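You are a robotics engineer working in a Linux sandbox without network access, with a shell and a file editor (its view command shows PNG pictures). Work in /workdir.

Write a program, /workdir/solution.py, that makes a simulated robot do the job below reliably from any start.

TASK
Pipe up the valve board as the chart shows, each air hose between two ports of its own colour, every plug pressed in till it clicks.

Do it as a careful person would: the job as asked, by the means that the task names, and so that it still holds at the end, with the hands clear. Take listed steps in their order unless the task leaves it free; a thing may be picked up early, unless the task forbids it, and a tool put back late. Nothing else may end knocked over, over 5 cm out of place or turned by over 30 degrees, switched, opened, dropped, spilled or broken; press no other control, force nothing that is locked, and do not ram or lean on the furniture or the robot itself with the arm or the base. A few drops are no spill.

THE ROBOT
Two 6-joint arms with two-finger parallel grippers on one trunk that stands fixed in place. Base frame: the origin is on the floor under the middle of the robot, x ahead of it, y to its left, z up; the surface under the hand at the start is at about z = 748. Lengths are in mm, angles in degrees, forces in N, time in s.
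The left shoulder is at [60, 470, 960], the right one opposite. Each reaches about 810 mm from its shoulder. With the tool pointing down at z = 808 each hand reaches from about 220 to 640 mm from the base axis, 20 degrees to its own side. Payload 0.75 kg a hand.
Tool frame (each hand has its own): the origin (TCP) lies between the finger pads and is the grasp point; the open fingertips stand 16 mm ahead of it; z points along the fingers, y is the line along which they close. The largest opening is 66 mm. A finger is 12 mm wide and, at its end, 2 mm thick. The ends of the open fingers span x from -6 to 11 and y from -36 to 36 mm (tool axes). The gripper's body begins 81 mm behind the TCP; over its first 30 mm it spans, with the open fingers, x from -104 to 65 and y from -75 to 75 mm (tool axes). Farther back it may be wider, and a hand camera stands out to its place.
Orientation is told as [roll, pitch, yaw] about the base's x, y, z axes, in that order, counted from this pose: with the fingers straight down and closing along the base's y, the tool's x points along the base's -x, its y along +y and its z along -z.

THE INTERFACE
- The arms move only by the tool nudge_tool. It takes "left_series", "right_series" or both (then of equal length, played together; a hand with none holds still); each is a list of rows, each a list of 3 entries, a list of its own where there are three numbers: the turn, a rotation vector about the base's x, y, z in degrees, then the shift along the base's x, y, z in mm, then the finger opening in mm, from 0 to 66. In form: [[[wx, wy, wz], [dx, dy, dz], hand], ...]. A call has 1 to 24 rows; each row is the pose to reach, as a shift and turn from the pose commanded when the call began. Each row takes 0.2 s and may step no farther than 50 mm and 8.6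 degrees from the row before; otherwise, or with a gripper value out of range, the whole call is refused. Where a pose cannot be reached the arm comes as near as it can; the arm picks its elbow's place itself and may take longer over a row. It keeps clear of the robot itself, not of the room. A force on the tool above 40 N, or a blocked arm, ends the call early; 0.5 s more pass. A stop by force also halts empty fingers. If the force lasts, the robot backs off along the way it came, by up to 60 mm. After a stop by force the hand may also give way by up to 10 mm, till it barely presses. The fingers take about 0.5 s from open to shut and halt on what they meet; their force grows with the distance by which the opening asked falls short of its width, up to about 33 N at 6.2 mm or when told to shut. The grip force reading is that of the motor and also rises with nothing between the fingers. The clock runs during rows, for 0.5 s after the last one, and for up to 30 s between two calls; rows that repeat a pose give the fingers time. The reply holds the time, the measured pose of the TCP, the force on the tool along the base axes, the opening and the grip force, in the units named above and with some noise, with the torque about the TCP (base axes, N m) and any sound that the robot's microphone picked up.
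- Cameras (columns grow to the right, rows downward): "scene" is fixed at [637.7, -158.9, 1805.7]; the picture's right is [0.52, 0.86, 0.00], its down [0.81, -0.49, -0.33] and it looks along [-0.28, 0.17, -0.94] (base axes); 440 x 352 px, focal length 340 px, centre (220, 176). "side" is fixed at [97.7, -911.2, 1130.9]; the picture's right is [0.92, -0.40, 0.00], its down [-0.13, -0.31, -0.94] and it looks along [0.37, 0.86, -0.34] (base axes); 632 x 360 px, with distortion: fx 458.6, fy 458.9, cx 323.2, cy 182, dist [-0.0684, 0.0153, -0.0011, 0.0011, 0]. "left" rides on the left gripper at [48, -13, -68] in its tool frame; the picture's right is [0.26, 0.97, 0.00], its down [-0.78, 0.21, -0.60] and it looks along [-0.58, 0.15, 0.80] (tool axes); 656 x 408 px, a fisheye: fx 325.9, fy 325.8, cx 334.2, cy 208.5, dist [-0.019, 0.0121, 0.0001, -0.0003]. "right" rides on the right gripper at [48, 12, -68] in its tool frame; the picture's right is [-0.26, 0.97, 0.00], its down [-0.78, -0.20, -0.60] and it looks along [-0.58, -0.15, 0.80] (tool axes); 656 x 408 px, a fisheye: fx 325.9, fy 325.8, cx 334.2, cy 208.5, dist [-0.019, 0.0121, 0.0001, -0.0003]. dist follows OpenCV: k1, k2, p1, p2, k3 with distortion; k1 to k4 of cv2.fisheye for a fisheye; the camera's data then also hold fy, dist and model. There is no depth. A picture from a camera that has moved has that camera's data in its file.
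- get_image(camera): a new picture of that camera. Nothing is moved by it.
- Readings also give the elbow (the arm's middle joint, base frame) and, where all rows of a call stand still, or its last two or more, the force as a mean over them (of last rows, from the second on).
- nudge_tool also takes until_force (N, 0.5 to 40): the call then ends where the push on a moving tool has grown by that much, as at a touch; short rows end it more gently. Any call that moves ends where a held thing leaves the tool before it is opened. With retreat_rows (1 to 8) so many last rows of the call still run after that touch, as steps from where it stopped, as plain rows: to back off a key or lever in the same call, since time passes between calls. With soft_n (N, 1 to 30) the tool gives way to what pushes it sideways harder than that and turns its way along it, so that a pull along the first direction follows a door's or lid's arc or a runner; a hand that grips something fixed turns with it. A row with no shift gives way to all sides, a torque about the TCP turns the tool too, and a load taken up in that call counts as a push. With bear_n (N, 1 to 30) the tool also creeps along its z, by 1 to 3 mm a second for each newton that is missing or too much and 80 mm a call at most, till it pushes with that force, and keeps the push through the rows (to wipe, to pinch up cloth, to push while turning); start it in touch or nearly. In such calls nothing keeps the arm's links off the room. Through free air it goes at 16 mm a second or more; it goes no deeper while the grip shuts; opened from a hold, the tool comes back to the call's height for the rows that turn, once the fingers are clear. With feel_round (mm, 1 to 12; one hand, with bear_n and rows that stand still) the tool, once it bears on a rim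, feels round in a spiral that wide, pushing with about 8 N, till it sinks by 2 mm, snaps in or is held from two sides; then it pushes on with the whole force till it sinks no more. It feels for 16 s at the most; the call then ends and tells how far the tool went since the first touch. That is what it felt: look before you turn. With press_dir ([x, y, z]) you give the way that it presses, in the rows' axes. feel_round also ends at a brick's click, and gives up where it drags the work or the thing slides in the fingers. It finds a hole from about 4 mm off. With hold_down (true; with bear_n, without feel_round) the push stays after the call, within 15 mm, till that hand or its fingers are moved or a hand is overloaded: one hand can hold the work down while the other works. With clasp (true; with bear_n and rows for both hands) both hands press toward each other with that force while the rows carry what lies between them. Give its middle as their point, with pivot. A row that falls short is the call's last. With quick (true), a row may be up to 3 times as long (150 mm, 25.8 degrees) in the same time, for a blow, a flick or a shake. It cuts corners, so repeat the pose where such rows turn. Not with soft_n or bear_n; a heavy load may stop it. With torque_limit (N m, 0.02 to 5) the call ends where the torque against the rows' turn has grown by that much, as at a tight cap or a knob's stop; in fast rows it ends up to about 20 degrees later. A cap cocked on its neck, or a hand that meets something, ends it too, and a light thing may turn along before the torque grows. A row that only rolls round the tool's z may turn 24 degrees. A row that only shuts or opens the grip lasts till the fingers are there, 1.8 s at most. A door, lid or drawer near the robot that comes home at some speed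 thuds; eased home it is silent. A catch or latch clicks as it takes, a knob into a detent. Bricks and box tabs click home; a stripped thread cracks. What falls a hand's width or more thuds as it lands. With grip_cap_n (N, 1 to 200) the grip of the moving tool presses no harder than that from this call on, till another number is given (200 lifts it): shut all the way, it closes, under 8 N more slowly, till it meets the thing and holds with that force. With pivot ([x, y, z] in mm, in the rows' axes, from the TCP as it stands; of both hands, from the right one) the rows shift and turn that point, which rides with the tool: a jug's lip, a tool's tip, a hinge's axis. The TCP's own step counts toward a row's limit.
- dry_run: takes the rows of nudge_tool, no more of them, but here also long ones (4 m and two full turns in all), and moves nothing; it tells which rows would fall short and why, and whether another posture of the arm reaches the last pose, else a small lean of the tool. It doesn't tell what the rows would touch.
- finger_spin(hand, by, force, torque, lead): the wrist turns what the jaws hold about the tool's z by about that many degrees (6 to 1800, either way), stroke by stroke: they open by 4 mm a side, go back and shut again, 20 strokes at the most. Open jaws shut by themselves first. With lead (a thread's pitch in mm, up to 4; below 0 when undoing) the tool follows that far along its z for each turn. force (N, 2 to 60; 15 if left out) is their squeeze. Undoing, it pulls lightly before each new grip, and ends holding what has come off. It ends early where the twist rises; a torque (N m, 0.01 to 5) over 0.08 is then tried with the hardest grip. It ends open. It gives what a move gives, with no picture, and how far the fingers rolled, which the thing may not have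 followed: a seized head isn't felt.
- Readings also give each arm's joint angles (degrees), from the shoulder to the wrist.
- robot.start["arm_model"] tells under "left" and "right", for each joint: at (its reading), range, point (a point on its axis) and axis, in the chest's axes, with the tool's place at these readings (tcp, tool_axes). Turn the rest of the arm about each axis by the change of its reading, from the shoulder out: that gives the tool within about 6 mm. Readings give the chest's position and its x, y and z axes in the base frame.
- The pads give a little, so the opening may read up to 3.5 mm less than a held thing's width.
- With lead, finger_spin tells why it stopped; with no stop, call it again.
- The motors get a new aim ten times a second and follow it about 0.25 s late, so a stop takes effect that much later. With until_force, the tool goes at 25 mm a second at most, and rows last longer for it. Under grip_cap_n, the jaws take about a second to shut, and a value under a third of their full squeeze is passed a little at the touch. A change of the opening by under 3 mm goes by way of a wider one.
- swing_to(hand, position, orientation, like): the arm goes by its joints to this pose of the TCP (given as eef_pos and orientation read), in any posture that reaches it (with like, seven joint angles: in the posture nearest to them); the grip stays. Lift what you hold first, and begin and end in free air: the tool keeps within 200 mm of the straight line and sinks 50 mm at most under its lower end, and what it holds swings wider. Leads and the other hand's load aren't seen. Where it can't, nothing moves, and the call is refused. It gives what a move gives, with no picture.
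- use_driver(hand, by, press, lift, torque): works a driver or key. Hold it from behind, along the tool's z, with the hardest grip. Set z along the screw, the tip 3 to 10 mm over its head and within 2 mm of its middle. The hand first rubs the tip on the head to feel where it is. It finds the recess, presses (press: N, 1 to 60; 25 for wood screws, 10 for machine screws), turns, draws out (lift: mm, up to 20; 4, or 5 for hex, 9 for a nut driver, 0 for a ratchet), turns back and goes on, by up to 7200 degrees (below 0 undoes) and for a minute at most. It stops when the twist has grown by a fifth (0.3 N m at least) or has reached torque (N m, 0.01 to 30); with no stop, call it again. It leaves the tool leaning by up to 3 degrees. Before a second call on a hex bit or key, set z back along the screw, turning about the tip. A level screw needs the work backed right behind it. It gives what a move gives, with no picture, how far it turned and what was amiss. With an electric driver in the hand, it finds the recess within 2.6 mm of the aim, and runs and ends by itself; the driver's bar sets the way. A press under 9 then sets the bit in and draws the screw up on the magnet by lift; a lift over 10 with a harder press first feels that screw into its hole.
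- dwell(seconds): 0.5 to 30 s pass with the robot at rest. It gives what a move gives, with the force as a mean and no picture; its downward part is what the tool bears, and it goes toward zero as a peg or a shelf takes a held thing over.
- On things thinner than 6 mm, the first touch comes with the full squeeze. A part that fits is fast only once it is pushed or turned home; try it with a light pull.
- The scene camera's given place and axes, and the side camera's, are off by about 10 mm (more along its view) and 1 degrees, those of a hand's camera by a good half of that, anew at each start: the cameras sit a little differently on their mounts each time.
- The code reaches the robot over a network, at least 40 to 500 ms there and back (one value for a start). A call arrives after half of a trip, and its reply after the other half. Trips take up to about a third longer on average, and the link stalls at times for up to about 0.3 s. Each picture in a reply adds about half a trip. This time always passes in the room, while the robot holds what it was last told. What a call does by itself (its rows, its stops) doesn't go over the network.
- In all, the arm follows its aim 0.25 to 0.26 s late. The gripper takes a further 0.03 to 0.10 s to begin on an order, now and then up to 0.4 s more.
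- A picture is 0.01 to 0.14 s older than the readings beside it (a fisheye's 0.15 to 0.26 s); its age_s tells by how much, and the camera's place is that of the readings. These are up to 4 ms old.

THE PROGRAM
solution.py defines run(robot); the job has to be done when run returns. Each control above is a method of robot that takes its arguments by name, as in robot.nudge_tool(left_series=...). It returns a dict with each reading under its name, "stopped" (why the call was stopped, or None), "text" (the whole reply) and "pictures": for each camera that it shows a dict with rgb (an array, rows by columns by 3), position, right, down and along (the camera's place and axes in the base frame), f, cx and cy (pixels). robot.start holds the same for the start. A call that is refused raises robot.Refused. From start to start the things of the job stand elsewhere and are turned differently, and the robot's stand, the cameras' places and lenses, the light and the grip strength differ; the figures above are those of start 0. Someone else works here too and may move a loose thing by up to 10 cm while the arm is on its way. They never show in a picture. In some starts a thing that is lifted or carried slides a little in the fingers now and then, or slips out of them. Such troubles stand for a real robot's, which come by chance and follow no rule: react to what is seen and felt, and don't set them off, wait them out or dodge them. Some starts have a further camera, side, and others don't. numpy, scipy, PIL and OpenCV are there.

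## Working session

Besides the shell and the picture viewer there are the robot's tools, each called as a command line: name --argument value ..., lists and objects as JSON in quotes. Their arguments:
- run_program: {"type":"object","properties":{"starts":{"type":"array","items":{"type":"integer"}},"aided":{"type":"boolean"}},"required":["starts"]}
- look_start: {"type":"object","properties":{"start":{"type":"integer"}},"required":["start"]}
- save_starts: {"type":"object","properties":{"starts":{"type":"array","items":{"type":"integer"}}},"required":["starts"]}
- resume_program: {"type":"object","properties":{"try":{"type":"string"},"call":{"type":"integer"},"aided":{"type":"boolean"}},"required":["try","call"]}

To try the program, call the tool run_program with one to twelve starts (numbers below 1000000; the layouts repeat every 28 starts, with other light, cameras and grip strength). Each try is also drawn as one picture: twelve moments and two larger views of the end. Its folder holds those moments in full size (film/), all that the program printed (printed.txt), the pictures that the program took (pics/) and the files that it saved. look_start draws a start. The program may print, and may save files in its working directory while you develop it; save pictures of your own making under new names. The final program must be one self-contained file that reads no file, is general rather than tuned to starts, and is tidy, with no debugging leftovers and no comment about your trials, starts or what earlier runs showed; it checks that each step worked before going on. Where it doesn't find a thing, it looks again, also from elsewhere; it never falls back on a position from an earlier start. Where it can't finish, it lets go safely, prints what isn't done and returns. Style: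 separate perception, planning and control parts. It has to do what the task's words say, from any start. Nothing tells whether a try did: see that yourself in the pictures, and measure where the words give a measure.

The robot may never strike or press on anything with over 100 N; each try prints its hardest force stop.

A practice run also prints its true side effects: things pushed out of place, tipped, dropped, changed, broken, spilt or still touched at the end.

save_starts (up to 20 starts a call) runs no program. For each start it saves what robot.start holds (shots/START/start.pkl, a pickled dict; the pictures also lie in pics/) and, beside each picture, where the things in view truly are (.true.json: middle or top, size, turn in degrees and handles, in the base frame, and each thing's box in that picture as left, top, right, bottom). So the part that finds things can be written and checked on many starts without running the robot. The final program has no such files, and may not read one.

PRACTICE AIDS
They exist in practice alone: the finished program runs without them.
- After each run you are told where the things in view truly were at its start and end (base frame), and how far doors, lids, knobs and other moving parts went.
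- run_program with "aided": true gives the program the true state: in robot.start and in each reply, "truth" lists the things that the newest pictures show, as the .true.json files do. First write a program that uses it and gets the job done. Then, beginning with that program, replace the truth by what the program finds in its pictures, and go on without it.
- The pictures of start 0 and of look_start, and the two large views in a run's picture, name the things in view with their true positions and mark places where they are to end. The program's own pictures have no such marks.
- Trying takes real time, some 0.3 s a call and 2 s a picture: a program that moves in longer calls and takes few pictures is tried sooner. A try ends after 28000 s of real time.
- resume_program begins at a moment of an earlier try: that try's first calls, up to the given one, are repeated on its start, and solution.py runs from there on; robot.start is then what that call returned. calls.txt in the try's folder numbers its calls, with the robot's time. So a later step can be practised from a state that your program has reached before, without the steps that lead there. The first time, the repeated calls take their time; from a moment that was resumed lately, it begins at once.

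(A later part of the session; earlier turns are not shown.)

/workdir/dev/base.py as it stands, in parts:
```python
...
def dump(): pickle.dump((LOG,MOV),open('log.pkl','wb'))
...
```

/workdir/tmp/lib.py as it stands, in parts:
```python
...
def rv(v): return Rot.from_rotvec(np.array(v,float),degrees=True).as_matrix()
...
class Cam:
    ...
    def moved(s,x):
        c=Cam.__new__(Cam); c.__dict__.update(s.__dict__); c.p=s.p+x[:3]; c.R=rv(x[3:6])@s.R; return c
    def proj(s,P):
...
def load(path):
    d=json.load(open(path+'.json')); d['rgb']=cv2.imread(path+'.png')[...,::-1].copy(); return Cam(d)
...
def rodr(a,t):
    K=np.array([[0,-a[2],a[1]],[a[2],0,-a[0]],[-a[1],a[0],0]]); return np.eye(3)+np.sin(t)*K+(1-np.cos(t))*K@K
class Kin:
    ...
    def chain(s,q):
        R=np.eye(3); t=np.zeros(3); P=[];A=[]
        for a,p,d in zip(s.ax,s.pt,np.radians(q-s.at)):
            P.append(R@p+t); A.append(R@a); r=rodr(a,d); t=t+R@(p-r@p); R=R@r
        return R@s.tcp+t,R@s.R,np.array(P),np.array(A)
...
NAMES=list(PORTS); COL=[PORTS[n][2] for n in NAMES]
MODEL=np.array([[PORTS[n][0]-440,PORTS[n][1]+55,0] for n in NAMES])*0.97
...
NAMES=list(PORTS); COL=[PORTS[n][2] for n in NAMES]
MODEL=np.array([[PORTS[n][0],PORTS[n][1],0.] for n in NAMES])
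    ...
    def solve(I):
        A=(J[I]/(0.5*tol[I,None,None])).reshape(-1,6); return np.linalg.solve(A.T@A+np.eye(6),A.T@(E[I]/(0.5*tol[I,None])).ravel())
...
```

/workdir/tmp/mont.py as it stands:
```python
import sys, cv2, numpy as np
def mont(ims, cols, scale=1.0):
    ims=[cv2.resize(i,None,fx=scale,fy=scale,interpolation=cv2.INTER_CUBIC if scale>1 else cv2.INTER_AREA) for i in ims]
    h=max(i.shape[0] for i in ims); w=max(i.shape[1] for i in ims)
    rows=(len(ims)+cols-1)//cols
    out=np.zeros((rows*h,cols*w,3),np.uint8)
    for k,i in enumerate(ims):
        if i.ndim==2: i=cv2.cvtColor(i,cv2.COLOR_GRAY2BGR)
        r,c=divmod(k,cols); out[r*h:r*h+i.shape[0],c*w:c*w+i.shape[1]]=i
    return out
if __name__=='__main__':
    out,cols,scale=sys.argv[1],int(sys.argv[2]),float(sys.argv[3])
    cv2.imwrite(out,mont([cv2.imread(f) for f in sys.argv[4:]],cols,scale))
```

View /workdir/runs/005_start0/film.png

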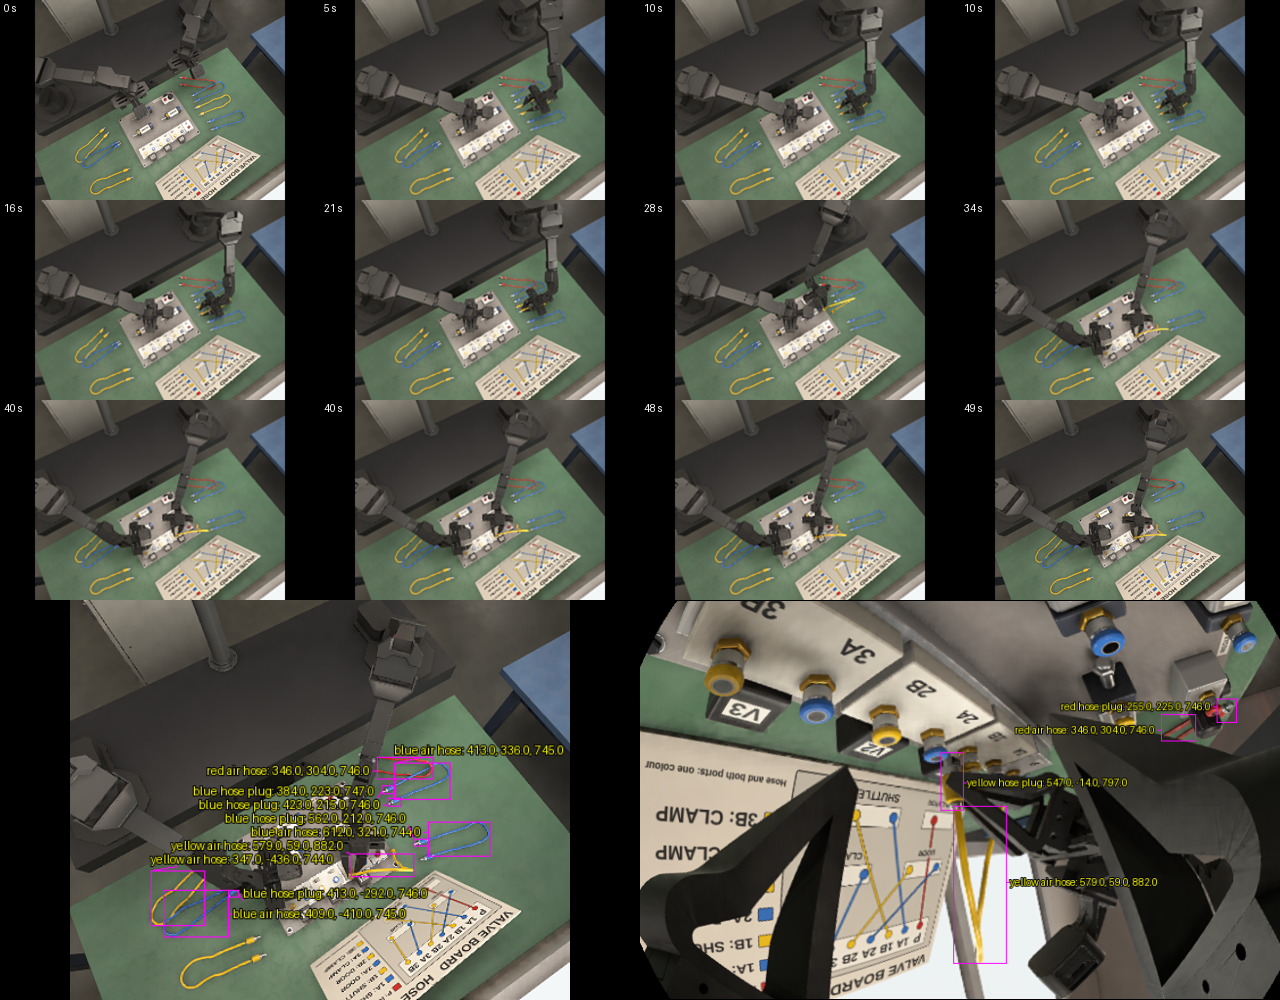

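```bash
cd /workdir; cat > tmp/an6d.py <<'E'
import sys; sys.path.insert(0,'tmp')
from lib import *
from scipy.sparse import lil_matrix
D=pickle.load(open('tmp/an6.pkl','rb'))
def torque(K,q,masses=(1,0.8,0.9)):
    p,R,P,A=K.chain(q)
    pts=[(P[1]+P[2])/2,(P[2]+P[4])/2,p-R[:,2]*110]
    t=np.zeros(6)
    for x,m,f in zip(pts,masses,[1,2,5]):
        for j in range(f+1): t[j]+=A[j]@np.cross((x-P[j])/1000,[0,0,-9.81*m])
    return t
data=[]
for si,(st,(B,rec)) in enumerate(D.items()):
    S=pickle.load(open(f'shots/{st}/start.pkl','rb')); Ks={s:Kin(S,s) for s in('left','right')}; W=MODEL+B
    if si==0:
        K=Ks['left']; print(K.at,K.pt,K.ax,K.tcp,K.rng,sep='\n')
    for r in rec:
        if len(r['used'])<4: continue
        s=r['side']; K=Ks[s]; q=np.array(r['last'][s+'_joint angles'])[K.idx]
        cam=Cam(r['cam']); c=cam.moved(r['x']); Ps,Ns,Us,Ws,ids=r['fit']; obs=[]
        for k in r['used']:
            m=ids==k; e=((Us[m]-c.proj(Ps[m]))*Ns[m]).sum(1); w=Ws[m].copy()
            for it in range(3):
                A=Ns[m]*w[:,None]; H=A.T@A; d=np.linalg.solve(H+0.05*np.eye(2),A.T@(e*w)); w=Ws[m]/np.sqrt(1+((e-Ns[m]@d)/0.8)**2)
            if np.linalg.eigvalsh(H)[0]>2.5: obs.append((k,c.proj(W[k])+d))
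        if len(obs)<3: continue
        p,R,P,A=K.chain(q)
        data.append(dict(si=si,ai=int(s=='right'),q=q,cam=cam,k=np.array([o[0] for o in obs]),uv=np.array([o[1] for o in obs]),tq=torque(K,q),P=P,A=A,R=R,B=B,K=K))
pickle.dump(data,open('tmp/an6d.pkl','wb')); print(len(data))
print(np.array([d['tq'] for d in data[:15]]))
E
python3 tmp/an6d.py
```

```text
[50.52  9.33 79.16 -0.05 92.13 50.48]
[[  60.1  469.8  912.1]
 [  60.1  469.8  960.1]
 [ 128.4  386.9 1246.5]
 [ 255.5  232.6 1251.7]
 [ 319.   155.4 1254.4]
 [ 318.4  156.3 1149.6]]
[[ 0.    0.   -1.  ]
 [ 0.77  0.64  0.  ]
 [ 0.77  0.64  0.  ]
 [-0.64  0.77 -0.03]
 [ 0.77  0.64  0.  ]
 [ 0.01 -0.01  1.  ]]
[ 317.8  157.2 1054.6]
[[-175.  175.]
 [-104.   70.]
 [   2.  178.]
 [-175.  175.]
 [-105.  126.]
 [-175.  175.]]
198
[[ 0.    9.87  3.78  0.   -0.04 -0.  ]
 [ 0.    8.8   3.97 -0.09  0.35  0.  ]
 [ 0.    7.51  3.37  0.34 -0.14  0.  ]
 [ 0.    8.03  3.43 -0.37 -0.13  0.  ]
 [ 0.    9.16  3.88 -0.31  0.1   0.  ]
 [ 0.    8.92  3.63  0.38 -0.07  0.  ]
 [ 0.    8.12  3.47  0.32 -0.14  0.  ]
 [ 0.    7.85  3.24 -0.39 -0.23  0.  ]
 [ 0.    8.84  3.84  0.05  0.43  0.  ]
 [ 0.    8.12  3.73 -0.32  0.13 -0.  ]
 [ 0.    8.47  3.63 -0.41 -0.03 -0.  ]
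 [ 0.    8.24  3.82 -0.13  0.38 -0.  ]
 [ 0.    8.45  3.62  0.35  0.02  0.  ]
 [ 0.    8.52  3.84  0.35  0.06  0.  ]
 [ 0.    8.47  3.63  0.35  0.02  0.  ]]
```

```bash
cd /workdir; cat > tmp/an6e.py <<'E'
import sys; sys.path.insert(0,'tmp')
from lib import *
data=pickle.load(open('tmp/an6d.pkl','rb'))
# linearised about nominal; parameters: ports 42, per start board 4, per arm 6+6, shared 6 sag + 6 play, per picture 6 nuisance (marginalised)
NS=7; iB=42; iA=iB+4*NS; iS=iA+12*2*NS; N=iS+12
def pose(d,x):
    o=x[iA+12*(2*d['si']+d['ai']):][:12]; dq=o[:6]+x[iS:iS+6]*(d['tq']-[0,8.3,3.6,0,0,0])+x[iS+6:iS+12]*np.tanh(d['tq']/0.03)*[0,0,0,1,1,0]
    cam=d['cam']; p=cam.p+d['R']@o[6:9]; R=rv(d['R']@o[9:12])@cam.R
    for j in range(5,-1,-1):
        r=rodr(d['A'][j],np.radians(dq[j])); p=d['P'][j]+r@(p-d['P'][j]); R=r@R
    c=cam.moved(np.zeros(6)); c.p=p; c.R=R; return c
def pts(d,x):
    b=x[iB+4*d['si']:][:4]; return d['B']+b[:3]+(MODEL+x[:42].reshape(14,3))[d['k']]@rv([0,0,b[3]]).T
def res(d,x): return (pose(d,x).proj(pts(d,x))-d['uv']).ravel()
pri=np.r_[[3]*42,[30,30,5,5]*NS,([1.5]*6+[6]*3+[0.6]*3)*2*NS,[2]*12]
def solve(sp,sr,spx=0.3):
    x=np.zeros(N)
    for it in range(4):
        H=np.diag(1/pri**2); g=x/pri**2; tot=0; n=0; nus=[]; rr=[]; ld=0
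        for d in data:
            idx=np.r_[(3*d['k'][:,None]+np.arange(3)).ravel(),iB+4*d['si']+np.arange(4),iA+12*(2*d['si']+d['ai'])+np.arange(12),iS+np.arange(12)]
            r=res(d,x); J=np.zeros((len(r),len(idx)))
            for a,i in enumerate(idx):
                y=x.copy(); y[i]+=1e-3; J[:,a]=(res(d,y)-r)/1e-3
            c=pose(d,x); P=pts(d,x); Jn=np.array([(c.moved(e*1e-3).proj(P)-c.proj(P)).ravel()/1e-3 for e in np.diag([sp]*3+[sr]*3)]).T
            dist=np.repeat(np.linalg.norm(P-c.p,axis=1),2); var=spx**2+(326*0.12/dist)**2
            C=Jn@Jn.T+np.diag(var); nu=Jn.T@np.linalg.solve(C,r); e=r-Jn@nu
            if it: C=Jn@Jn.T+np.diag(var*(1+e**2/var/4)); 
            Wt=np.linalg.inv(C); H[np.ix_(idx,idx)]+=J.T@Wt@J; g[idx]+=J.T@Wt@r; tot+=r@Wt@r; n+=len(r); nus.append(nu); rr.append(e); ld+=np.linalg.slogdet(C)[1]
        x=x-np.linalg.solve(H,g)
    print(sp,sr,'chi',tot/n,'nll',tot+ld,'nu rms',np.sqrt((np.array(nus)**2).mean(0)),'px',np.median(np.abs(np.concatenate(rr))))
    return x,np.sqrt(np.diag(np.linalg.inv(H)))
x,sd=solve(0.3,0.08)
M=MODEL+x[:42].reshape(14,3)
for n,m in zip(NAMES,M): print(n,m)
for s in range(NS):
    print('board',[d for d in data if d['si']==s][0]['B']+x[iB+4*s:][:3],x[iB+4*s+3],sd[iB+4*s:][:4])
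    for a in range(2): print('   ',x[iA+12*(2*s+a):][:12])
print(sd[iA:iA+12]); print('sag',x[iS:],sd[iS:])
pickle.dump(x,open('tmp/an6e.pkl','wb'))
E
time python3 tmp/an6e.py
```

```text
0.3 0.08 chi 0.44463141274585866 nll -2897.8110121793966 nu rms [0.56 0.74 1.28 0.94 1.36 0.68] px 0.12527514267004694
P [ 91.65 132.35   0.6 ]
1A [91.65 88.34  0.86]
1B [91.58 44.19  0.69]
2A [91.54  0.2   0.82]
2B [ 91.49 -43.86   0.8 ]
3A [ 91.33 -87.78   1.07]
3B [  91.45 -131.89    0.84]
CLb [-23.47 -36.68   0.78]
CLy [ -23.45 -112.68    0.85]
DOb [-23.29 143.37   0.99]
DOy [-23.46  67.27   0.73]
REG [-106.42  105.49    0.77]
SHb [-106.5     3.33    0.94]
SHy [-106.39  -72.71    0.89]
board [443.12 -49.8  792.51] 0.13174483450969054 [0.93 0.93 0.91 0.38]
    [ 0.49  0.41 -0.07 -1.68 -0.53 -0.02 -3.85 -2.86  4.65  0.05 -0.46  0.03]
    [ 0.93  0.49 -0.19 -2.62 -0.49  0.5  -8.84 -7.42  5.75  0.47  0.23  0.16]
board [439.49   2.37 793.91] -0.14287240026715314 [0.91 0.91 0.9  0.38]
    [  0.69  -0.07   0.65  -2.57  -0.03   0.46 -11.91   0.6    6.87   0.53  -0.58  -0.01]
    [ -0.61  -0.22   0.53   2.38   0.19  -0.76  12.66   0.38 -12.19   0.15  -0.2   -0.11]
board [449.61   2.64 794.67] 0.4373550203576511 [0.92 0.93 0.9  0.38]
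    [-0.79  0.14 -0.19  0.7  -0.96  1.32  0.73 -2.33 -3.91 -0.13  0.09 -0.17]
    [ 0.61  0.24 -0.22 -0.84 -3.27 -0.49  4.03  3.28 -1.21 -0.61 -0.42 -0.08]
board [439.6  -49.05 794.02] 0.09168054377639358 [0.93 0.95 0.91 0.38]
    [  0.39   0.41  -0.52  -1.57   1.44  -1.38 -11.12  -1.68   6.35  -0.01  -0.3    0.26]
    [ 0.88  0.39 -0.65 -2.21  1.37  2.28  5.53  5.37 -2.57  0.56  0.36  0.38]
board [443.82 -48.79 795.49] 0.4505782497799626 [0.94 0.95 0.91 0.38]
    [-1.02 -0.06 -0.16  1.84  0.84 -0.07 -3.46 -3.79  7.39  0.06  0.27  0.05]
    [ 0.04  0.14 -0.27  0.59 -0.9   0.1  -0.88 -8.89 -5.86  0.55 -0.08  0.09]
board [442.   -45.21 795.8 ] 0.5070769752653462 [0.92 0.92 0.91 0.38]
    [-0.64  0.09 -0.22  0.08  2.01 -0.12  1.38 -3.21 -3.52  0.16  0.11  0.01]
    [-0.49  0.   -0.12  2.58 -0.57 -1.33 -2.3   3.33  0.56  0.1   0.27 -0.26]
board [442.92  -3.28 795.9 ] -0.0187899732121956 [0.91 0.92 0.9  0.38]
    [ 0.56  0.15 -0.7  -0.06 -0.38  0.84  0.54  1.22 -5.13  0.02  0.28 -0.08]
    [-0.4   0.06 -0.11  0.39  0.68 -3.29  2.39  0.15 -6.66  0.09  0.28 -0.56]
[0.05 0.11 0.12 0.04 0.04 0.56 0.24 0.45 0.37 0.04 0.05 0.56]
sag [ 0.   -0.02  0.    0.04  0.05 -0.04  0.    0.    0.    0.04 -0.    0.  ] [2.   0.01 0.03 0.07 0.05 2.   2.   2.   2.   0.02 0.01 2.  ]
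real	0m15.647s
user	0m15.773s
sys	0m0.118s
```

```bash
cd /workdir; python3 - <<'E'
import cv2,sys
sys.path.insert(0,'tmp')
from mont import mont
a=cv2.imread('runs/005_start0/pics/059_right.png'); b=cv2.imread('runs/005_start0/pics/061_side.png'); c=cv2.imread('runs/005_start0/pics/060_left.png'); d=cv2.imread('shots/0/pics/000_side.png') if __import__('os').path.exists('shots/0/pics/000_side.png') else b
import numpy as np
g=lambda i:(255*(i/255.)**0.6).astype(np.uint8)
cv2.imwrite('tmp/a.png',mont([g(a),cv2.resize(g(b[40:260,150:500]),None,fx=1.85,fy=1.85,interpolation=cv2.INTER_CUBIC),g(c),cv2.resize(g(d[0:130,170:380]),None,fx=3.1,fy=3.1,interpolation=cv2.INTER_CUBIC)],2))
E
grep -h -o "stop .*" runs/*/printed.txt | sed 's/[0-9.-]\+/N/g' | sort | uniq -c | sort -rn | cut -c1-420 | head -20
```

```text
    907 stop None []
     89 stop None ['stops so far: N, the hardest at N N']
      5 stop stopped (right hand): the force on the tool passed its limit at N N (the readings are from after the stop); the commanded pose is now the measured one ['stops so far: N, the hardest at N N', 'stopped (right hand): the force on the tool passed its limit at N N (the readings are from after the stop); the commanded pose is now the measured one']
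      4 stop stopped in row N (right hand): the force on the tool passed its limit at N N (the readings are from after the stop); the commanded pose is now the measured one ['stops so far: N, the hardest at N N', 'stopped in row N (right hand): the force on the tool passed its limit at N N (the readings are from after the stop); the commanded pose is now the measured one']
      1 stop stopped in row N (left hand): it sank and bears again, or is held from two sides; the commanded pose is now the measured one ['the left tool went since the first touch: [N, N, N]', 'stopped in row N (left hand): it sank and bears again, or is held from two sides; the commanded pose is now the measured one']
      1 stop stopped (right hand): the held thing left the tool; the commanded pose is now the measured one ['stops so far: N, the hardest at N N', 'stopped (right hand): the held thing left the tool; the commanded pose is now the measured one']
      1 stop stopped (left hand): the force on the tool passed its limit at N N (the readings are from after the stop); the commanded pose is now the measured one ['stops so far: N, the hardest at N N', 'stopped (left hand): the force on the tool passed its limit at N N (the readings are from after the stop); the commanded pose is now the measured one']
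```

View /workdir/tmp/a.png

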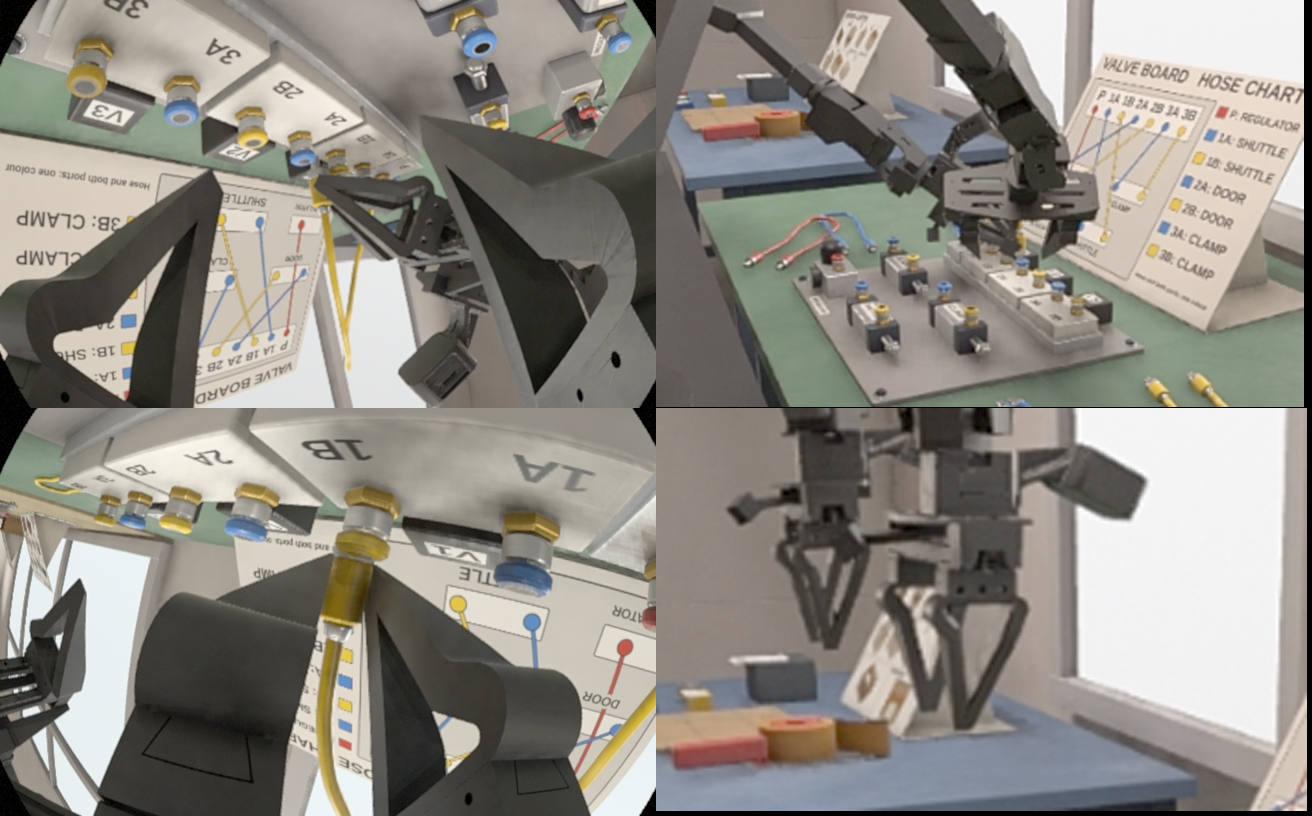

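```bash
cd /workdir; grep -n "force on the tool\|left the tool" -B1 runs/006_start12/printed.txt | cut -c1-250 | head -40; grep -l "force on the tool" runs/*/printed.txt; tail -12 runs/006_start12/printed.txt | cut -c1-300; python3 - <<'E'
import pickle,numpy as np
S=pickle.load(open('shots/3/start.pkl','rb'))
print(S['arm_model']['right']); print(S['text'][:1500]); print([k for k in S])
E
```

```text
25-pic 5 left cal
26:left t 30.9 wall 2.9 cmd [361.8   2.5 885. ] err [-10.8  40.5 -77.9] [37.4  0.4 38. ] F [2.3, -3.7, -1.0] w 12.2 0.0 q [57.2 34.3 91.6 -6.2 38.2 -1.7] stop stopped (left hand): the force on the tool passed its limit at 46 N (the readings are from 
--
99-pic 20 right cal
100:right t 104.7 wall 4.1 cmd [361.8 -77.5 885. ] err [-33.3 -61.3 -79.3] [-26.5  11.1  -5.3] F [-2.1, -2.0, -3.3] w 12.9 0.2 q [ 37.7  27.6 109.3  42.9  45.9 -81.8] stop stopped (right hand): the force on the tool passed its limit at 61 N (the read
--
102-pic 21 right cal
103:right t 107.3 wall 1.5 cmd [421.8 -37.5 885. ] err [-86.4 -98.3 -87.7] [-7.6 16.4 37. ] F [3.7, 1.8, 1.2] w 13.1 0.2 q [ 39.7  28.4 108.1  36.9  42.5 -71.3] stop stopped (right hand): the force on the tool passed its limit at 64 N (the readings a
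104:right t 108.7 wall 1.8 cmd [421.8 -37.5 860. ] err [-84.8 -98.8 -63.2] [-6.2 16.  37.5] F [-1.0, -2.5, 6.5] w 12.1 0.0 q [ 39.   28.6 108.4  39.2  42.4 -74.4] stop stopped in row 3 (right hand): the force on the tool passed its limit at 45 N (the
105-pic 22 right cal
106:right t 110.6 wall 2.4 cmd [ 441.8 -127.5  925. ] err [-105.7   -5.6 -119.2] [  7.5 -55.5 111.2] F [5.3, 3.1, 4.0] w 11.2 1.1 q [ 38.8  28.7 106.1  38.2  46.6 -26.1] stop stopped (right hand): the force on the tool passed its limit at 40 N (the r
--
108-pic 23 right cal
109:right t 113.8 wall 1.1 cmd [381.8 -97.5 915. ] err [ -46.7  -33.3 -112.7] [ 20.4 -48.6  83.9] F [0.4, 1.4, 1.7] w 27.7 0.6 q [ 39.   29.  106.5  39.4  45.6 -27.9] stop stopped (right hand): the force on the tool passed its limit at 44 N (the read
110:right t 115.3 wall 1.8 cmd [381.8 -97.5 890. ] err [-45.6 -34.4 -88.6] [ 21.4 -49.7  84.2] F [-2.7, -1.7, 1.3] w 14.3 9.7 q [ 38.4  29.2 106.9  41.2  45.3 -31. ] stop stopped in row 3 (right hand): the force on the tool passed its limit at 45 N (
111-pic 24 right cal
112:right t 116.8 wall 2.0 cmd [ 481.8 -127.5  915. ] err [-148.4   -2.  -110.7] [-11.4 -49.4 127.1] F [0.6, 4.1, 5.7] w 13.0 1.8 q [ 40.6  28.2 106.3  35.2  44.7  -6.4] stop stopped (right hand): the held thing left the tool; the commanded pose is n
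113:right t 118.3 wall 2.3 cmd [ 481.8 -127.5  890. ] err [-148.8   -1.8  -86.7] [-11.2 -50.1 126.7] F [-1.7, -1.3, 3.1] w 13.1 2.4 q [ 40.4  28.2 106.8  36.3  44.1  -7.6] stop stopped in row 3 (right hand): the force on the tool passed its limit at 
114-pic 25 right cal
115:right t 120.1 wall 2.1 cmd [481.8 -97.5 910. ] err [-151.4  -35.6 -106.1] [-8.1 46.5 10.4] F [1.3, 2.3, 1.6] w 27.6 0.0 q [ 48.7  26.3 105.7   8.2  41.8  20.4] stop stopped (right hand): the force on the tool passed its limit at 64 N (the reading
--
121-right t 124.0 wall 1.4 cmd [ 472.6 -105.4  881.3] err [-144.8  -24.7  -79.1] [-2.6 45.7 10.6] F [-8.7, -11.5, 31.2] w 12.2 0.1 q [ 48.1  26.6 105.9  12.2  41.4  19.1] stop None ['stops so far: 9, the hardest at 64 N']
122:right t 125.2 wall 1.1 cmd [ 470.6 -107.1  875.7] err [-143.   -23.2  -73.2] [-1.9 45.4 10.5] F [-2.4, -2.5, 2.6] w 12.1 0.2 q [ 48.1  26.6 105.9  12.2  41.5  19.4] stop stopped in row 1 (right hand): the force on the tool passed its limit at 40 
runs/006_start12/printed.txt
right t 139.6 wall 0.9 cmd [485.2 -94.7 921.8] err [-142.   -21.2  -71.3] [-5.3 44.4 12.9] F [3.0, 4.4, 2.1] w 12.7 0.1 q [ 48.2  21.8 103.1  10.2  43.9  17.5] stop None ['stops so far: 10, the hardest at 64 N']
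right t 140.4 wall 1.1 cmd [483.5 -96.1 915.9] err [-141.6  -20.6  -67.3] [-4.4 44.1 12.5] F [0.0, 0.4, 4.9] w 12.7 0.0 q [ 48.2  21.8 103.5  10.5  43.5  18. ] stop None ['stops so far: 10, the hardest at 64 N']
right t 141.2 wall 0.9 cmd [481.8 -97.5 910. ] err [-140.7  -20.2  -67. ] [-3.9 44.  12.3] F [0.9, 0.7, 5.9] w 12.7 0.2 q [ 48.2  22.4 103.8  10.5  43.1  18.3] stop None ['stops so far: 10, the hardest at 64 N']
right t 141.9 wall 0.8 cmd [480.1 -99.  904.2] err [-140.4  -20.   -66.7] [-3.6 44.1 12.1] F [-0.2, -0.1, 3.7] w 12.7 0.1 q [ 48.2  23.  104.   10.6  42.9  18.6] stop None ['stops so far: 10, the hardest at 64 N']
right t 142.7 wall 0.9 cmd [ 478.3 -100.5  898.4] err [-141.3  -19.1  -66.4] [-3.  44.4 12.1] F [0.0, 1.7, 5.0] w 12.7 0.1 q [ 48.2  23.6 104.3  11.5  42.7  18.3] stop None ['stops so far: 10, the hardest at 64 N']
right t 143.5 wall 1.0 cmd [ 476.4 -102.1  892.7] err [-141.1  -19.7  -66.9] [-2.6 44.3 11.9] F [1.1, 0.5, 5.4] w 12.7 0.1 q [ 48.2  24.1 104.8  11.5  42.1  18.5] stop None ['stops so far: 10, the hardest at 64 N']
right t 144.3 wall 1.0 cmd [ 474.5 -103.7  887. ] err [-141.   -19.9  -67. ] [-2.4 44.5 11.6] F [1.2, 1.7, 4.8] w 12.7 0.0 q [ 48.2  24.8 105.   11.7  42.1  18.8] stop None ['stops so far: 10, the hardest at 64 N']
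right t 145.1 wall 1.1 cmd [ 472.6 -105.4  881.3] err [-141.   -20.5  -66.6] [-2.  44.5 11.3] F [0.2, -0.9, 4.1] w 12.7 0.0 q [ 48.2  25.3 105.4  11.7  41.8  19.2] stop None ['stops so far: 10, the hardest at 64 N']
right t 145.9 wall 1.5 cmd [ 470.6 -107.1  875.7] err [-139.7  -18.7  -63.4] [-1.1 44.3 11. ] F [-4.5, -5.2, 10.1] w 12.7 0.7 q [ 48.1  25.5 105.6  12.2  41.5  19.3] stop None ['stops so far: 10, the hardest at 64 N']
right t 147.4 wall 1.7 cmd [ 470.6 -107.1  875.7] err [-139.7  -18.7  -63.4] [-0.9 44.4 10.9] F [3.9, 3.4, 13.9] w 12.6 0.1 q [ 48.1  25.5 105.6  12.3  41.5  19.4] stop None ['stops so far: 10, the hardest at 64 N']
pic 28 right stair
right t 149.2 wall 2.1 cmd [ 300. -380. 1000.] err [ 1.7  2.7 -6.6] [-0.1  1.   0.3] F [9.6, 5.7, 0.8] w 12.8 0.0 q [ 20.8 -16.7 120.4   0.2  77.3  20.4] stop None ['stops so far: 10, the hardest at 64 N']
{'at': [53.61, 25.56, 0.0, 57.27, 0.05, 98.02, 53.44], 'range': [[-175.0, 175.0], [-104.0, 70.0], [0.0, 0.0], [2.0, 178.0], [-175.0, 175.0], [-105.0, 126.0], [-175.0, 175.0]], 'point': [[60.0, -470.0, -48.1], [60.0, -470.0, 0.0], [60.0, -470.0, 0.0], [168.7, -322.6, 244.9], [286.4, -162.8, 269.9], [345.3, -83.0, 282.4], [344.3, -84.2, 177.7]], 'axis': [[0.0, 0.0, 1.0], [-0.805, 0.5933, 0.0], [0.0, 0.0, 0.0], [-0.805, 0.5933, 0.0], [0.5887, 0.7987, 0.1248], [-0.805, 0.5932, 0.0009], [-0.0095, -0.0114, -0.9999]], 'slides': [False, False, False, False, False, False, False], 'tcp': [343.5, -85.2, 82.7], 'tool_axes': [[-1.0, -0.0022, 0.0087], [-0.0023, 0.9999, -0.0114], [-0.0087, -0.0114, -0.9999]]}
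time_s: 0.0
left_eef_pos: [317.5, 157.3, 1054.6]
left_orientation: [0.5, 0.3, 0.0]
left_contact_force: [0.4, 0.6, 0.7]
left_torque: [0.02, 0.03, -0.01]
left_width: 65.9
left_finger_force: 0.0
left_joint angles: [50.5, 9.3, 0.0, 79.2, 0.0, 92.1, 50.5]
left_elbow: [128.0, 387.0, 1245.0]
right_eef_pos: [343.4, -85.2, 1042.7]
right_orientation: [-0.7, 0.5, 0.1]
right_contact_force: [0.5, 1.0, 0.4]
right_torque: [-0.01, -0.02, 0.0]
right_width: 66.2
right_finger_force: 0.1
right_joint angles: [53.6, 25.6, 0.0, 57.3, 0.1, 98.0, 53.4]
right_elbow: [166.2, -324.6, 1204.0]
chest position: [0.1, -0.2, 960.1]
chest axes: [[1.0, 0.0, 0.0], [0.0, 1.0, 0.0], [0.0, 0.0, 1.0]]
['stopped', 'text', 'time_s', 'left_eef_pos', 'left_orientation', 'left_contact_force', 'left_torque', 'left_width', 'left_finger_force', 'left_joint angles', 'left_elbow', 'right_eef_pos', 'right_orientation', 'right_contact_force', 'right_torque', 'right_width', 'right_finger_force', 'right_joint angles', 'right_elbow', 'chest position', 'chest axes', 'pictures', 'arm_model']
```

```bash
mkdir -p /workdir/src; cd /workdir; cat > src/a_geometry.py <<'E'
"""Pipe up the valve board: plug each air hose into the two ports that the chart gives for it.

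Lengths are in mm, angles in degrees, forces in N.  The parts of this file:
  geometry    rotations, the cameras, the arms' kinematics
  perception  the board and the self-calibration on it, the chart, hoses and plugs
  planning    grasps, insertion poses and paths that keep clear of the room
  control     moving an arm, and the skills built on that
  the job     which hose goes where, and in which order
"""
import itertools

import cv2
import numpy as np
from scipy.spatial.transform import Rotation

# ======================================================================================
# Geometry
# ======================================================================================

UP = np.array([0.0, 0.0, 1.0])
SIDES = ("left", "right")


def unit(v):
    v = np.asarray(v, float)
    return v / (np.linalg.norm(v, axis=-1, keepdims=True) + 1e-12)


def rot(vector):
    """The rotation matrix of a rotation vector."""
    return cv2.Rodrigues(np.radians(np.asarray(vector, float)))[0]


def rotvec(matrix):
    return Rotation.from_matrix(matrix).as_rotvec(degrees=True)


def rot_between(a, b):
    """The smallest rotation that takes direction a to direction b."""
    axis = np.cross(a, b)
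    return rot(unit(axis) * np.degrees(np.arctan2(np.linalg.norm(axis), np.dot(a, b))))


def angle_between(a, b):
    return np.degrees(np.arccos(np.clip(np.sum(unit(a) * unit(b), axis=-1), -1, 1)))


def wrap(angle):
    return (angle + 180.0) % 360.0 - 180.0


def heading(azimuth):
    return np.array([np.cos(np.radians(azimuth)), np.sin(np.radians(azimuth)), 0.0])


def azimuth_of(v):
    return np.degrees(np.arctan2(v[1], v[0]))


def tool_axes(azimuth, elevation, camera_up):
    """Axes of a tool that points toward the azimuth, so many degrees below the horizontal."""
    s, c = np.sin(np.radians(elevation)), np.cos(np.radians(elevation))
    z = heading(azimuth) * c - UP * s
    x = (heading(azimuth) * s + UP * c) * (1 if camera_up else -1)
    return np.column_stack([x, np.cross(z, x), z])


def read_pose(reply, side):
    turn = Rotation.from_euler("xyz", reply[side + "_orientation"], degrees=True).as_matrix()
    return np.array(reply[side + "_eef_pos"], float), turn @ np.diag([-1.0, 1.0, -1.0])


def least_squares(residuals, x, priors, rounds=3, scale=1.0):
    """Robust Gauss-Newton; the last so many residuals are priors and keep their full weight."""
    x = np.array(x, float)
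    for _ in range(rounds):
        r = residuals(x)
        jacobian = np.array([(residuals(x + 1e-3 * e) - r) / 1e-3 for e in np.eye(len(x))]).T
        weight = 1 / (1 + (r / scale) ** 2)
        weight[len(r) - priors:] = 1
        x -= np.linalg.solve(jacobian.T @ (jacobian * weight[:, None]), jacobian.T @ (weight * r))
    return x


class Camera:
    """A hand camera's fisheye picture, with the place from which it was taken."""

    def __init__(self, picture):
        self.rgb = picture["rgb"]
        self.p = np.array(picture["position"], float)
        u, _, vt = np.linalg.svd(np.array([picture["right"], picture["down"], picture["along"]], float).T)
        self.R = u @ vt
        self.f = np.array([picture["f"], picture["fy"]], float)
        self.centre = np.array([picture["cx"], picture["cy"]], float)
        self.dist = np.array(picture["dist"][:4], float)
        self.cache = {}

    def placed(self, p, R):
        other = Camera.__new__(Camera)
        other.__dict__.update(self.__dict__, p=p, R=R)
        return other

    def _stretch(self, angle):
        k, a = self.dist, angle * angle
        return 1 + a * (k[0] + a * (k[1] + a * (k[2] + a * k[3])))

    def project(self, points):
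        v = (np.asarray(points, float) - self.p) @ self.R
        r = np.hypot(v[..., 0], v[..., 1]) + 1e-9
        angle = np.arctan2(r, v[..., 2])
        return v[..., :2] * (angle * self._stretch(angle) / r)[..., None] * self.f + self.centre

    def ray(self, pixels):
        m = (np.asarray(pixels, float) - self.centre) / self.f
        r = np.linalg.norm(m, axis=-1) + 1e-12
        angle = r
        for _ in range(5):
            angle = r / self._stretch(angle)
        return np.concatenate([m * (np.sin(angle) / r)[..., None], np.cos(angle)[..., None]], -1) @ self.R.T

    def at_height(self, pixels, z):
        ray = self.ray(pixels)
        return self.p + ray * ((z - self.p[2]) / ray[..., 2])[..., None]

    def shows(self, pixels, margin=4):
        rows, columns = self.rgb.shape[:2]
        u, v = pixels[..., 0], pixels[..., 1]
        in_lens = np.linalg.norm((pixels - self.centre) / self.f, axis=-1) < 1.02
        return (u > margin) & (u < columns - margin) & (v > margin) & (v < rows - margin) & in_lens

    def sample(self, image, points):
        """The image's values where the points (rows by columns by 3) appear."""
        pixels = self.project(points).astype(np.float32)
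        return cv2.remap(image, pixels[..., 0], pixels[..., 1], cv2.INTER_LINEAR)


class Kinematics:
    """A six-joint arm with a spherical wrist, from the model that the robot gives."""

    def __init__(self, start, side):
        model = start["arm_model"][side]
        self.side = side
        self.live = [i for i, (low, high) in enumerate(model["range"]) if high > low]
        self.limits = np.array(model["range"], float)[self.live]
        chest = np.array(start["chest position"], float)
        u, _, vt = np.linalg.svd(np.array(model["tool_axes"], float).T)
        self.tcp, self.axes = np.array(model["tcp"]) + chest, u @ vt
        self.pivots = np.array(model["point"], float)[self.live] + chest
        self.hinges = unit(np.array(model["axis"], float)[self.live])
        self.tcp, self.axes, self.pivots, self.hinges = self.chain(-np.array(model["at"])[self.live])

    def chain(self, q):
        """The tool's place and axes, and each joint's point and axis."""
        R, t, pivots, hinges = np.eye(3), np.zeros(3), [], []
        for pivot, hinge, angle in zip(self.pivots, self.hinges, q):
            pivots.append(R @ pivot + t)
            hinges.append(R @ hinge)
            turn = rot(hinge * angle)
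            t, R = t + R @ (pivot - turn @ pivot), R @ turn
        return R @ self.tcp + t, R @ self.axes, np.array(pivots), np.array(hinges)

    def pose(self, q):
        return self.chain(q)[:2]

    def jacobian(self, q):
        p, _, pivots, hinges = self.chain(q)
        return np.vstack([np.radians(np.cross(hinges, p - pivots)).T, hinges.T])

    def refine(self, q, p, R, rounds=3, trust=0.02):
        """The joint angles near q that give this pose; trust weighs q against the pose."""
        weight = np.array([1, 1, 1, 3, 3, 3.0])
        first = q = np.array(q, float)
        for _ in range(rounds):
            p1, R1 = self.pose(q)
            error = np.r_[p - p1, rotvec(R @ R1.T)] * weight
            J = self.jacobian(q) * weight[:, None]
            q = q + np.linalg.solve(J.T @ J + trust ** 2 * np.eye(6), J.T @ error + trust ** 2 * (first - q))
        return q

    def measured(self, reply):
        """Joint angles that agree best with both the joint and the pose readings."""
        q = np.array(reply[self.side + "_joint angles"], float)[self.live]
        return self.refine(q, *read_pose(reply, self.side), rounds=1, trust=2.0)

    def solutions(self, p, R, margin=4.0):
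        """All elbow-up joint angles that give this pose and keep a margin to the joints' limits."""
        base, shoulder, elbow, _, wrist, _ = self.pivots
        turn = R @ self.axes.T
        target = p + turn @ (wrist - self.tcp)
        ahead = np.cross(self.hinges[1], UP)
        q1 = wrap(azimuth_of(target - base) - azimuth_of(ahead)) * np.sign(self.hinges[0][2])
        upper, fore = [complex(v @ ahead, v[2]) for v in (elbow - shoulder, wrist - elbow)]
        reach = complex(np.hypot(*(target - base)[:2]), target[2] - shoulder[2])
        cosine = (abs(reach) ** 2 - abs(upper) ** 2 - abs(fore) ** 2) / (2 * abs(upper) * abs(fore))
        if abs(cosine) > 1:
            return []
        q3 = np.angle(fore / upper) + np.arccos(cosine)
        q2 = np.angle((upper + fore * np.exp(-1j * q3)) / reach)
        arm = np.r_[q1, np.degrees([q2, q3])]
        for hinge, angle in zip(self.hinges, arm):
            turn = rot(hinge * angle).T @ turn
        roll, pitch = self.hinges[3], self.hinges[4]
        frame = np.column_stack([roll, pitch, np.cross(roll, pitch)])
        m = frame.T @ turn @ frame
        a, b, c = np.degrees([np.arctan2(m[1, 0], -m[2, 0]), np.arccos(np.clip(m[0, 0], -1, 1)),
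                              np.arctan2(m[0, 1], m[0, 2])])
        sense = np.sign(roll @ self.hinges[5])
        found = [np.r_[arm, wrap(a + half), pitched, wrap(sense * (c + half))] for half, pitched in ((0, b), (180, -b))]
        return [q for q in found if self.allows(q, margin)]

    def allows(self, q, margin=0.0):
        return bool(np.all(q > self.limits[:, 0] + margin) and np.all(q < self.limits[:, 1] - margin))
E
cat > tmp/t2.py <<'E'
import pickle,time
exec(open('src/a_geometry.py').read())
np.set_printoptions(precision=2,suppress=True,linewidth=200)
S=pickle.load(open('shots/3/start.pkl','rb'))
rng=np.random.default_rng(0)
for s in SIDES:
    K=Kinematics(S,s); print(K.pivots,K.hinges,K.tcp,K.axes,sep='\n'); print(K.measured(S),S[s+'_joint angles'])
    t=time.time()
    for i in range(4):
        q=rng.uniform([0,-20,30,-100,20,-170],[90,60,130,100,110,170]); p,R=K.pose(q); sol=K.solutions(p,R); print(q,sol)
    print(time.time()-t)
E
python3 tmp/t2.py
```

```text
[[  60.1   469.8   912.1 ]
 [  60.1   469.8   960.1 ]
 [ 119.66  469.81 1260.12]
 [ 119.73  469.83 1460.1 ]
 [ 119.66  469.77 1560.1 ]
 [ 119.61  469.8  1664.9 ]]
[[ 0.  0. -1.]
 [ 0.  1.  0.]
 [ 0.  1.  0.]
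 [-0. -0. -1.]
 [ 0.  1. -0.]
 [-0. -0. -1.]]
[ 119.61  469.86 1759.91]
[[ 1.  0. -0.]
 [-0.  1.  0.]
 [ 0. -0.  1.]]
[50.53  9.28 79.23 -0.04 92.11 50.5 ] [50.5, 9.3, 0.0, 79.2, 0.0, 92.1, 50.5]
[ 57.33   1.58  34.1  -96.69  93.19 140.34] [array([ 57.33,   1.65,  34.  , -96.7 ,  93.19, 140.31]), array([ 57.33,   1.65,  34.  ,  83.3 , -93.19, -39.69])]
[  54.6    38.36   84.36   87.01   93.43 -169.07] [array([  54.58,   38.38,   84.34,   87.01,   93.44, -169.07]), array([ 54.58,  38.38,  84.34, -92.99, -93.44,  10.93])]
[ 77.17 -17.31 102.97 -64.87  97.69  14.1 ] [array([ 77.18, -17.31, 102.99, -64.87,  97.69,  14.12]), array([  77.18,  -17.31,  102.99,  115.13,  -97.69, -165.88])]
[ 26.97  13.81  32.83 -75.14  80.36  50.04] [array([ 26.98,  13.84,  32.82, -75.15,  80.36,  50.06]), array([  26.98,   13.84,   32.82,  104.85,  -80.36, -129.94])]
0.009214162826538086
[[  60.1  -470.2   912.  ]
 [  60.1  -470.2   960.1 ]
 [ 119.66 -470.25 1260.05]
 [ 119.63 -470.19 1460.09]
 [ 119.6  -470.26 1560.06]
 [ 119.61 -470.26 1664.77]]
[[ 0.  0.  1.]
 [ 0.  1.  0.]
 [ 0.  1.  0.]
 [ 0. -0.  1.]
 [-0.  1.  0.]
 [-0. -0.  1.]]
[ 119.5  -470.19 1759.78]
[[ 1. -0. -0.]
 [ 0.  1. -0.]
 [ 0.  0.  1.]]
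[53.64 25.57 57.27  0.06 98.02 53.46] [53.6, 25.6, 0.0, 57.3, 0.1, 98.0, 53.4]
[ 55.38  10.69 129.72  96.17  81.7   51.16] [array([ 55.38,  10.69, 129.74,  96.17,  81.7 ,  51.14]), array([  55.38,   10.69,  129.74,  -83.83,  -81.7 , -128.86])]
[ 61.96  11.11  43.51  44.3   67.28 -64.52] [array([ 61.95,  11.11,  43.52,  44.3 ,  67.28, -64.53]), array([  61.95,   11.11,   43.52, -135.7 ,  -67.28,  115.47])]
[ 43.73  51.16 123.4  -28.44  71.44 -60.56] [array([ 43.72,  51.16, 123.4 , -28.45,  71.44, -60.57]), array([ 43.72,  51.16, 123.4 , 151.55, -71.44, 119.43])]
[53.49  7.03 69.16 78.05 40.44 41.88] [array([53.48,  7.03, 69.18, 78.08, 40.44, 41.85]), array([  53.48,    7.03,   69.18, -101.92,  -40.44, -138.15])]
0.008326053619384766
```

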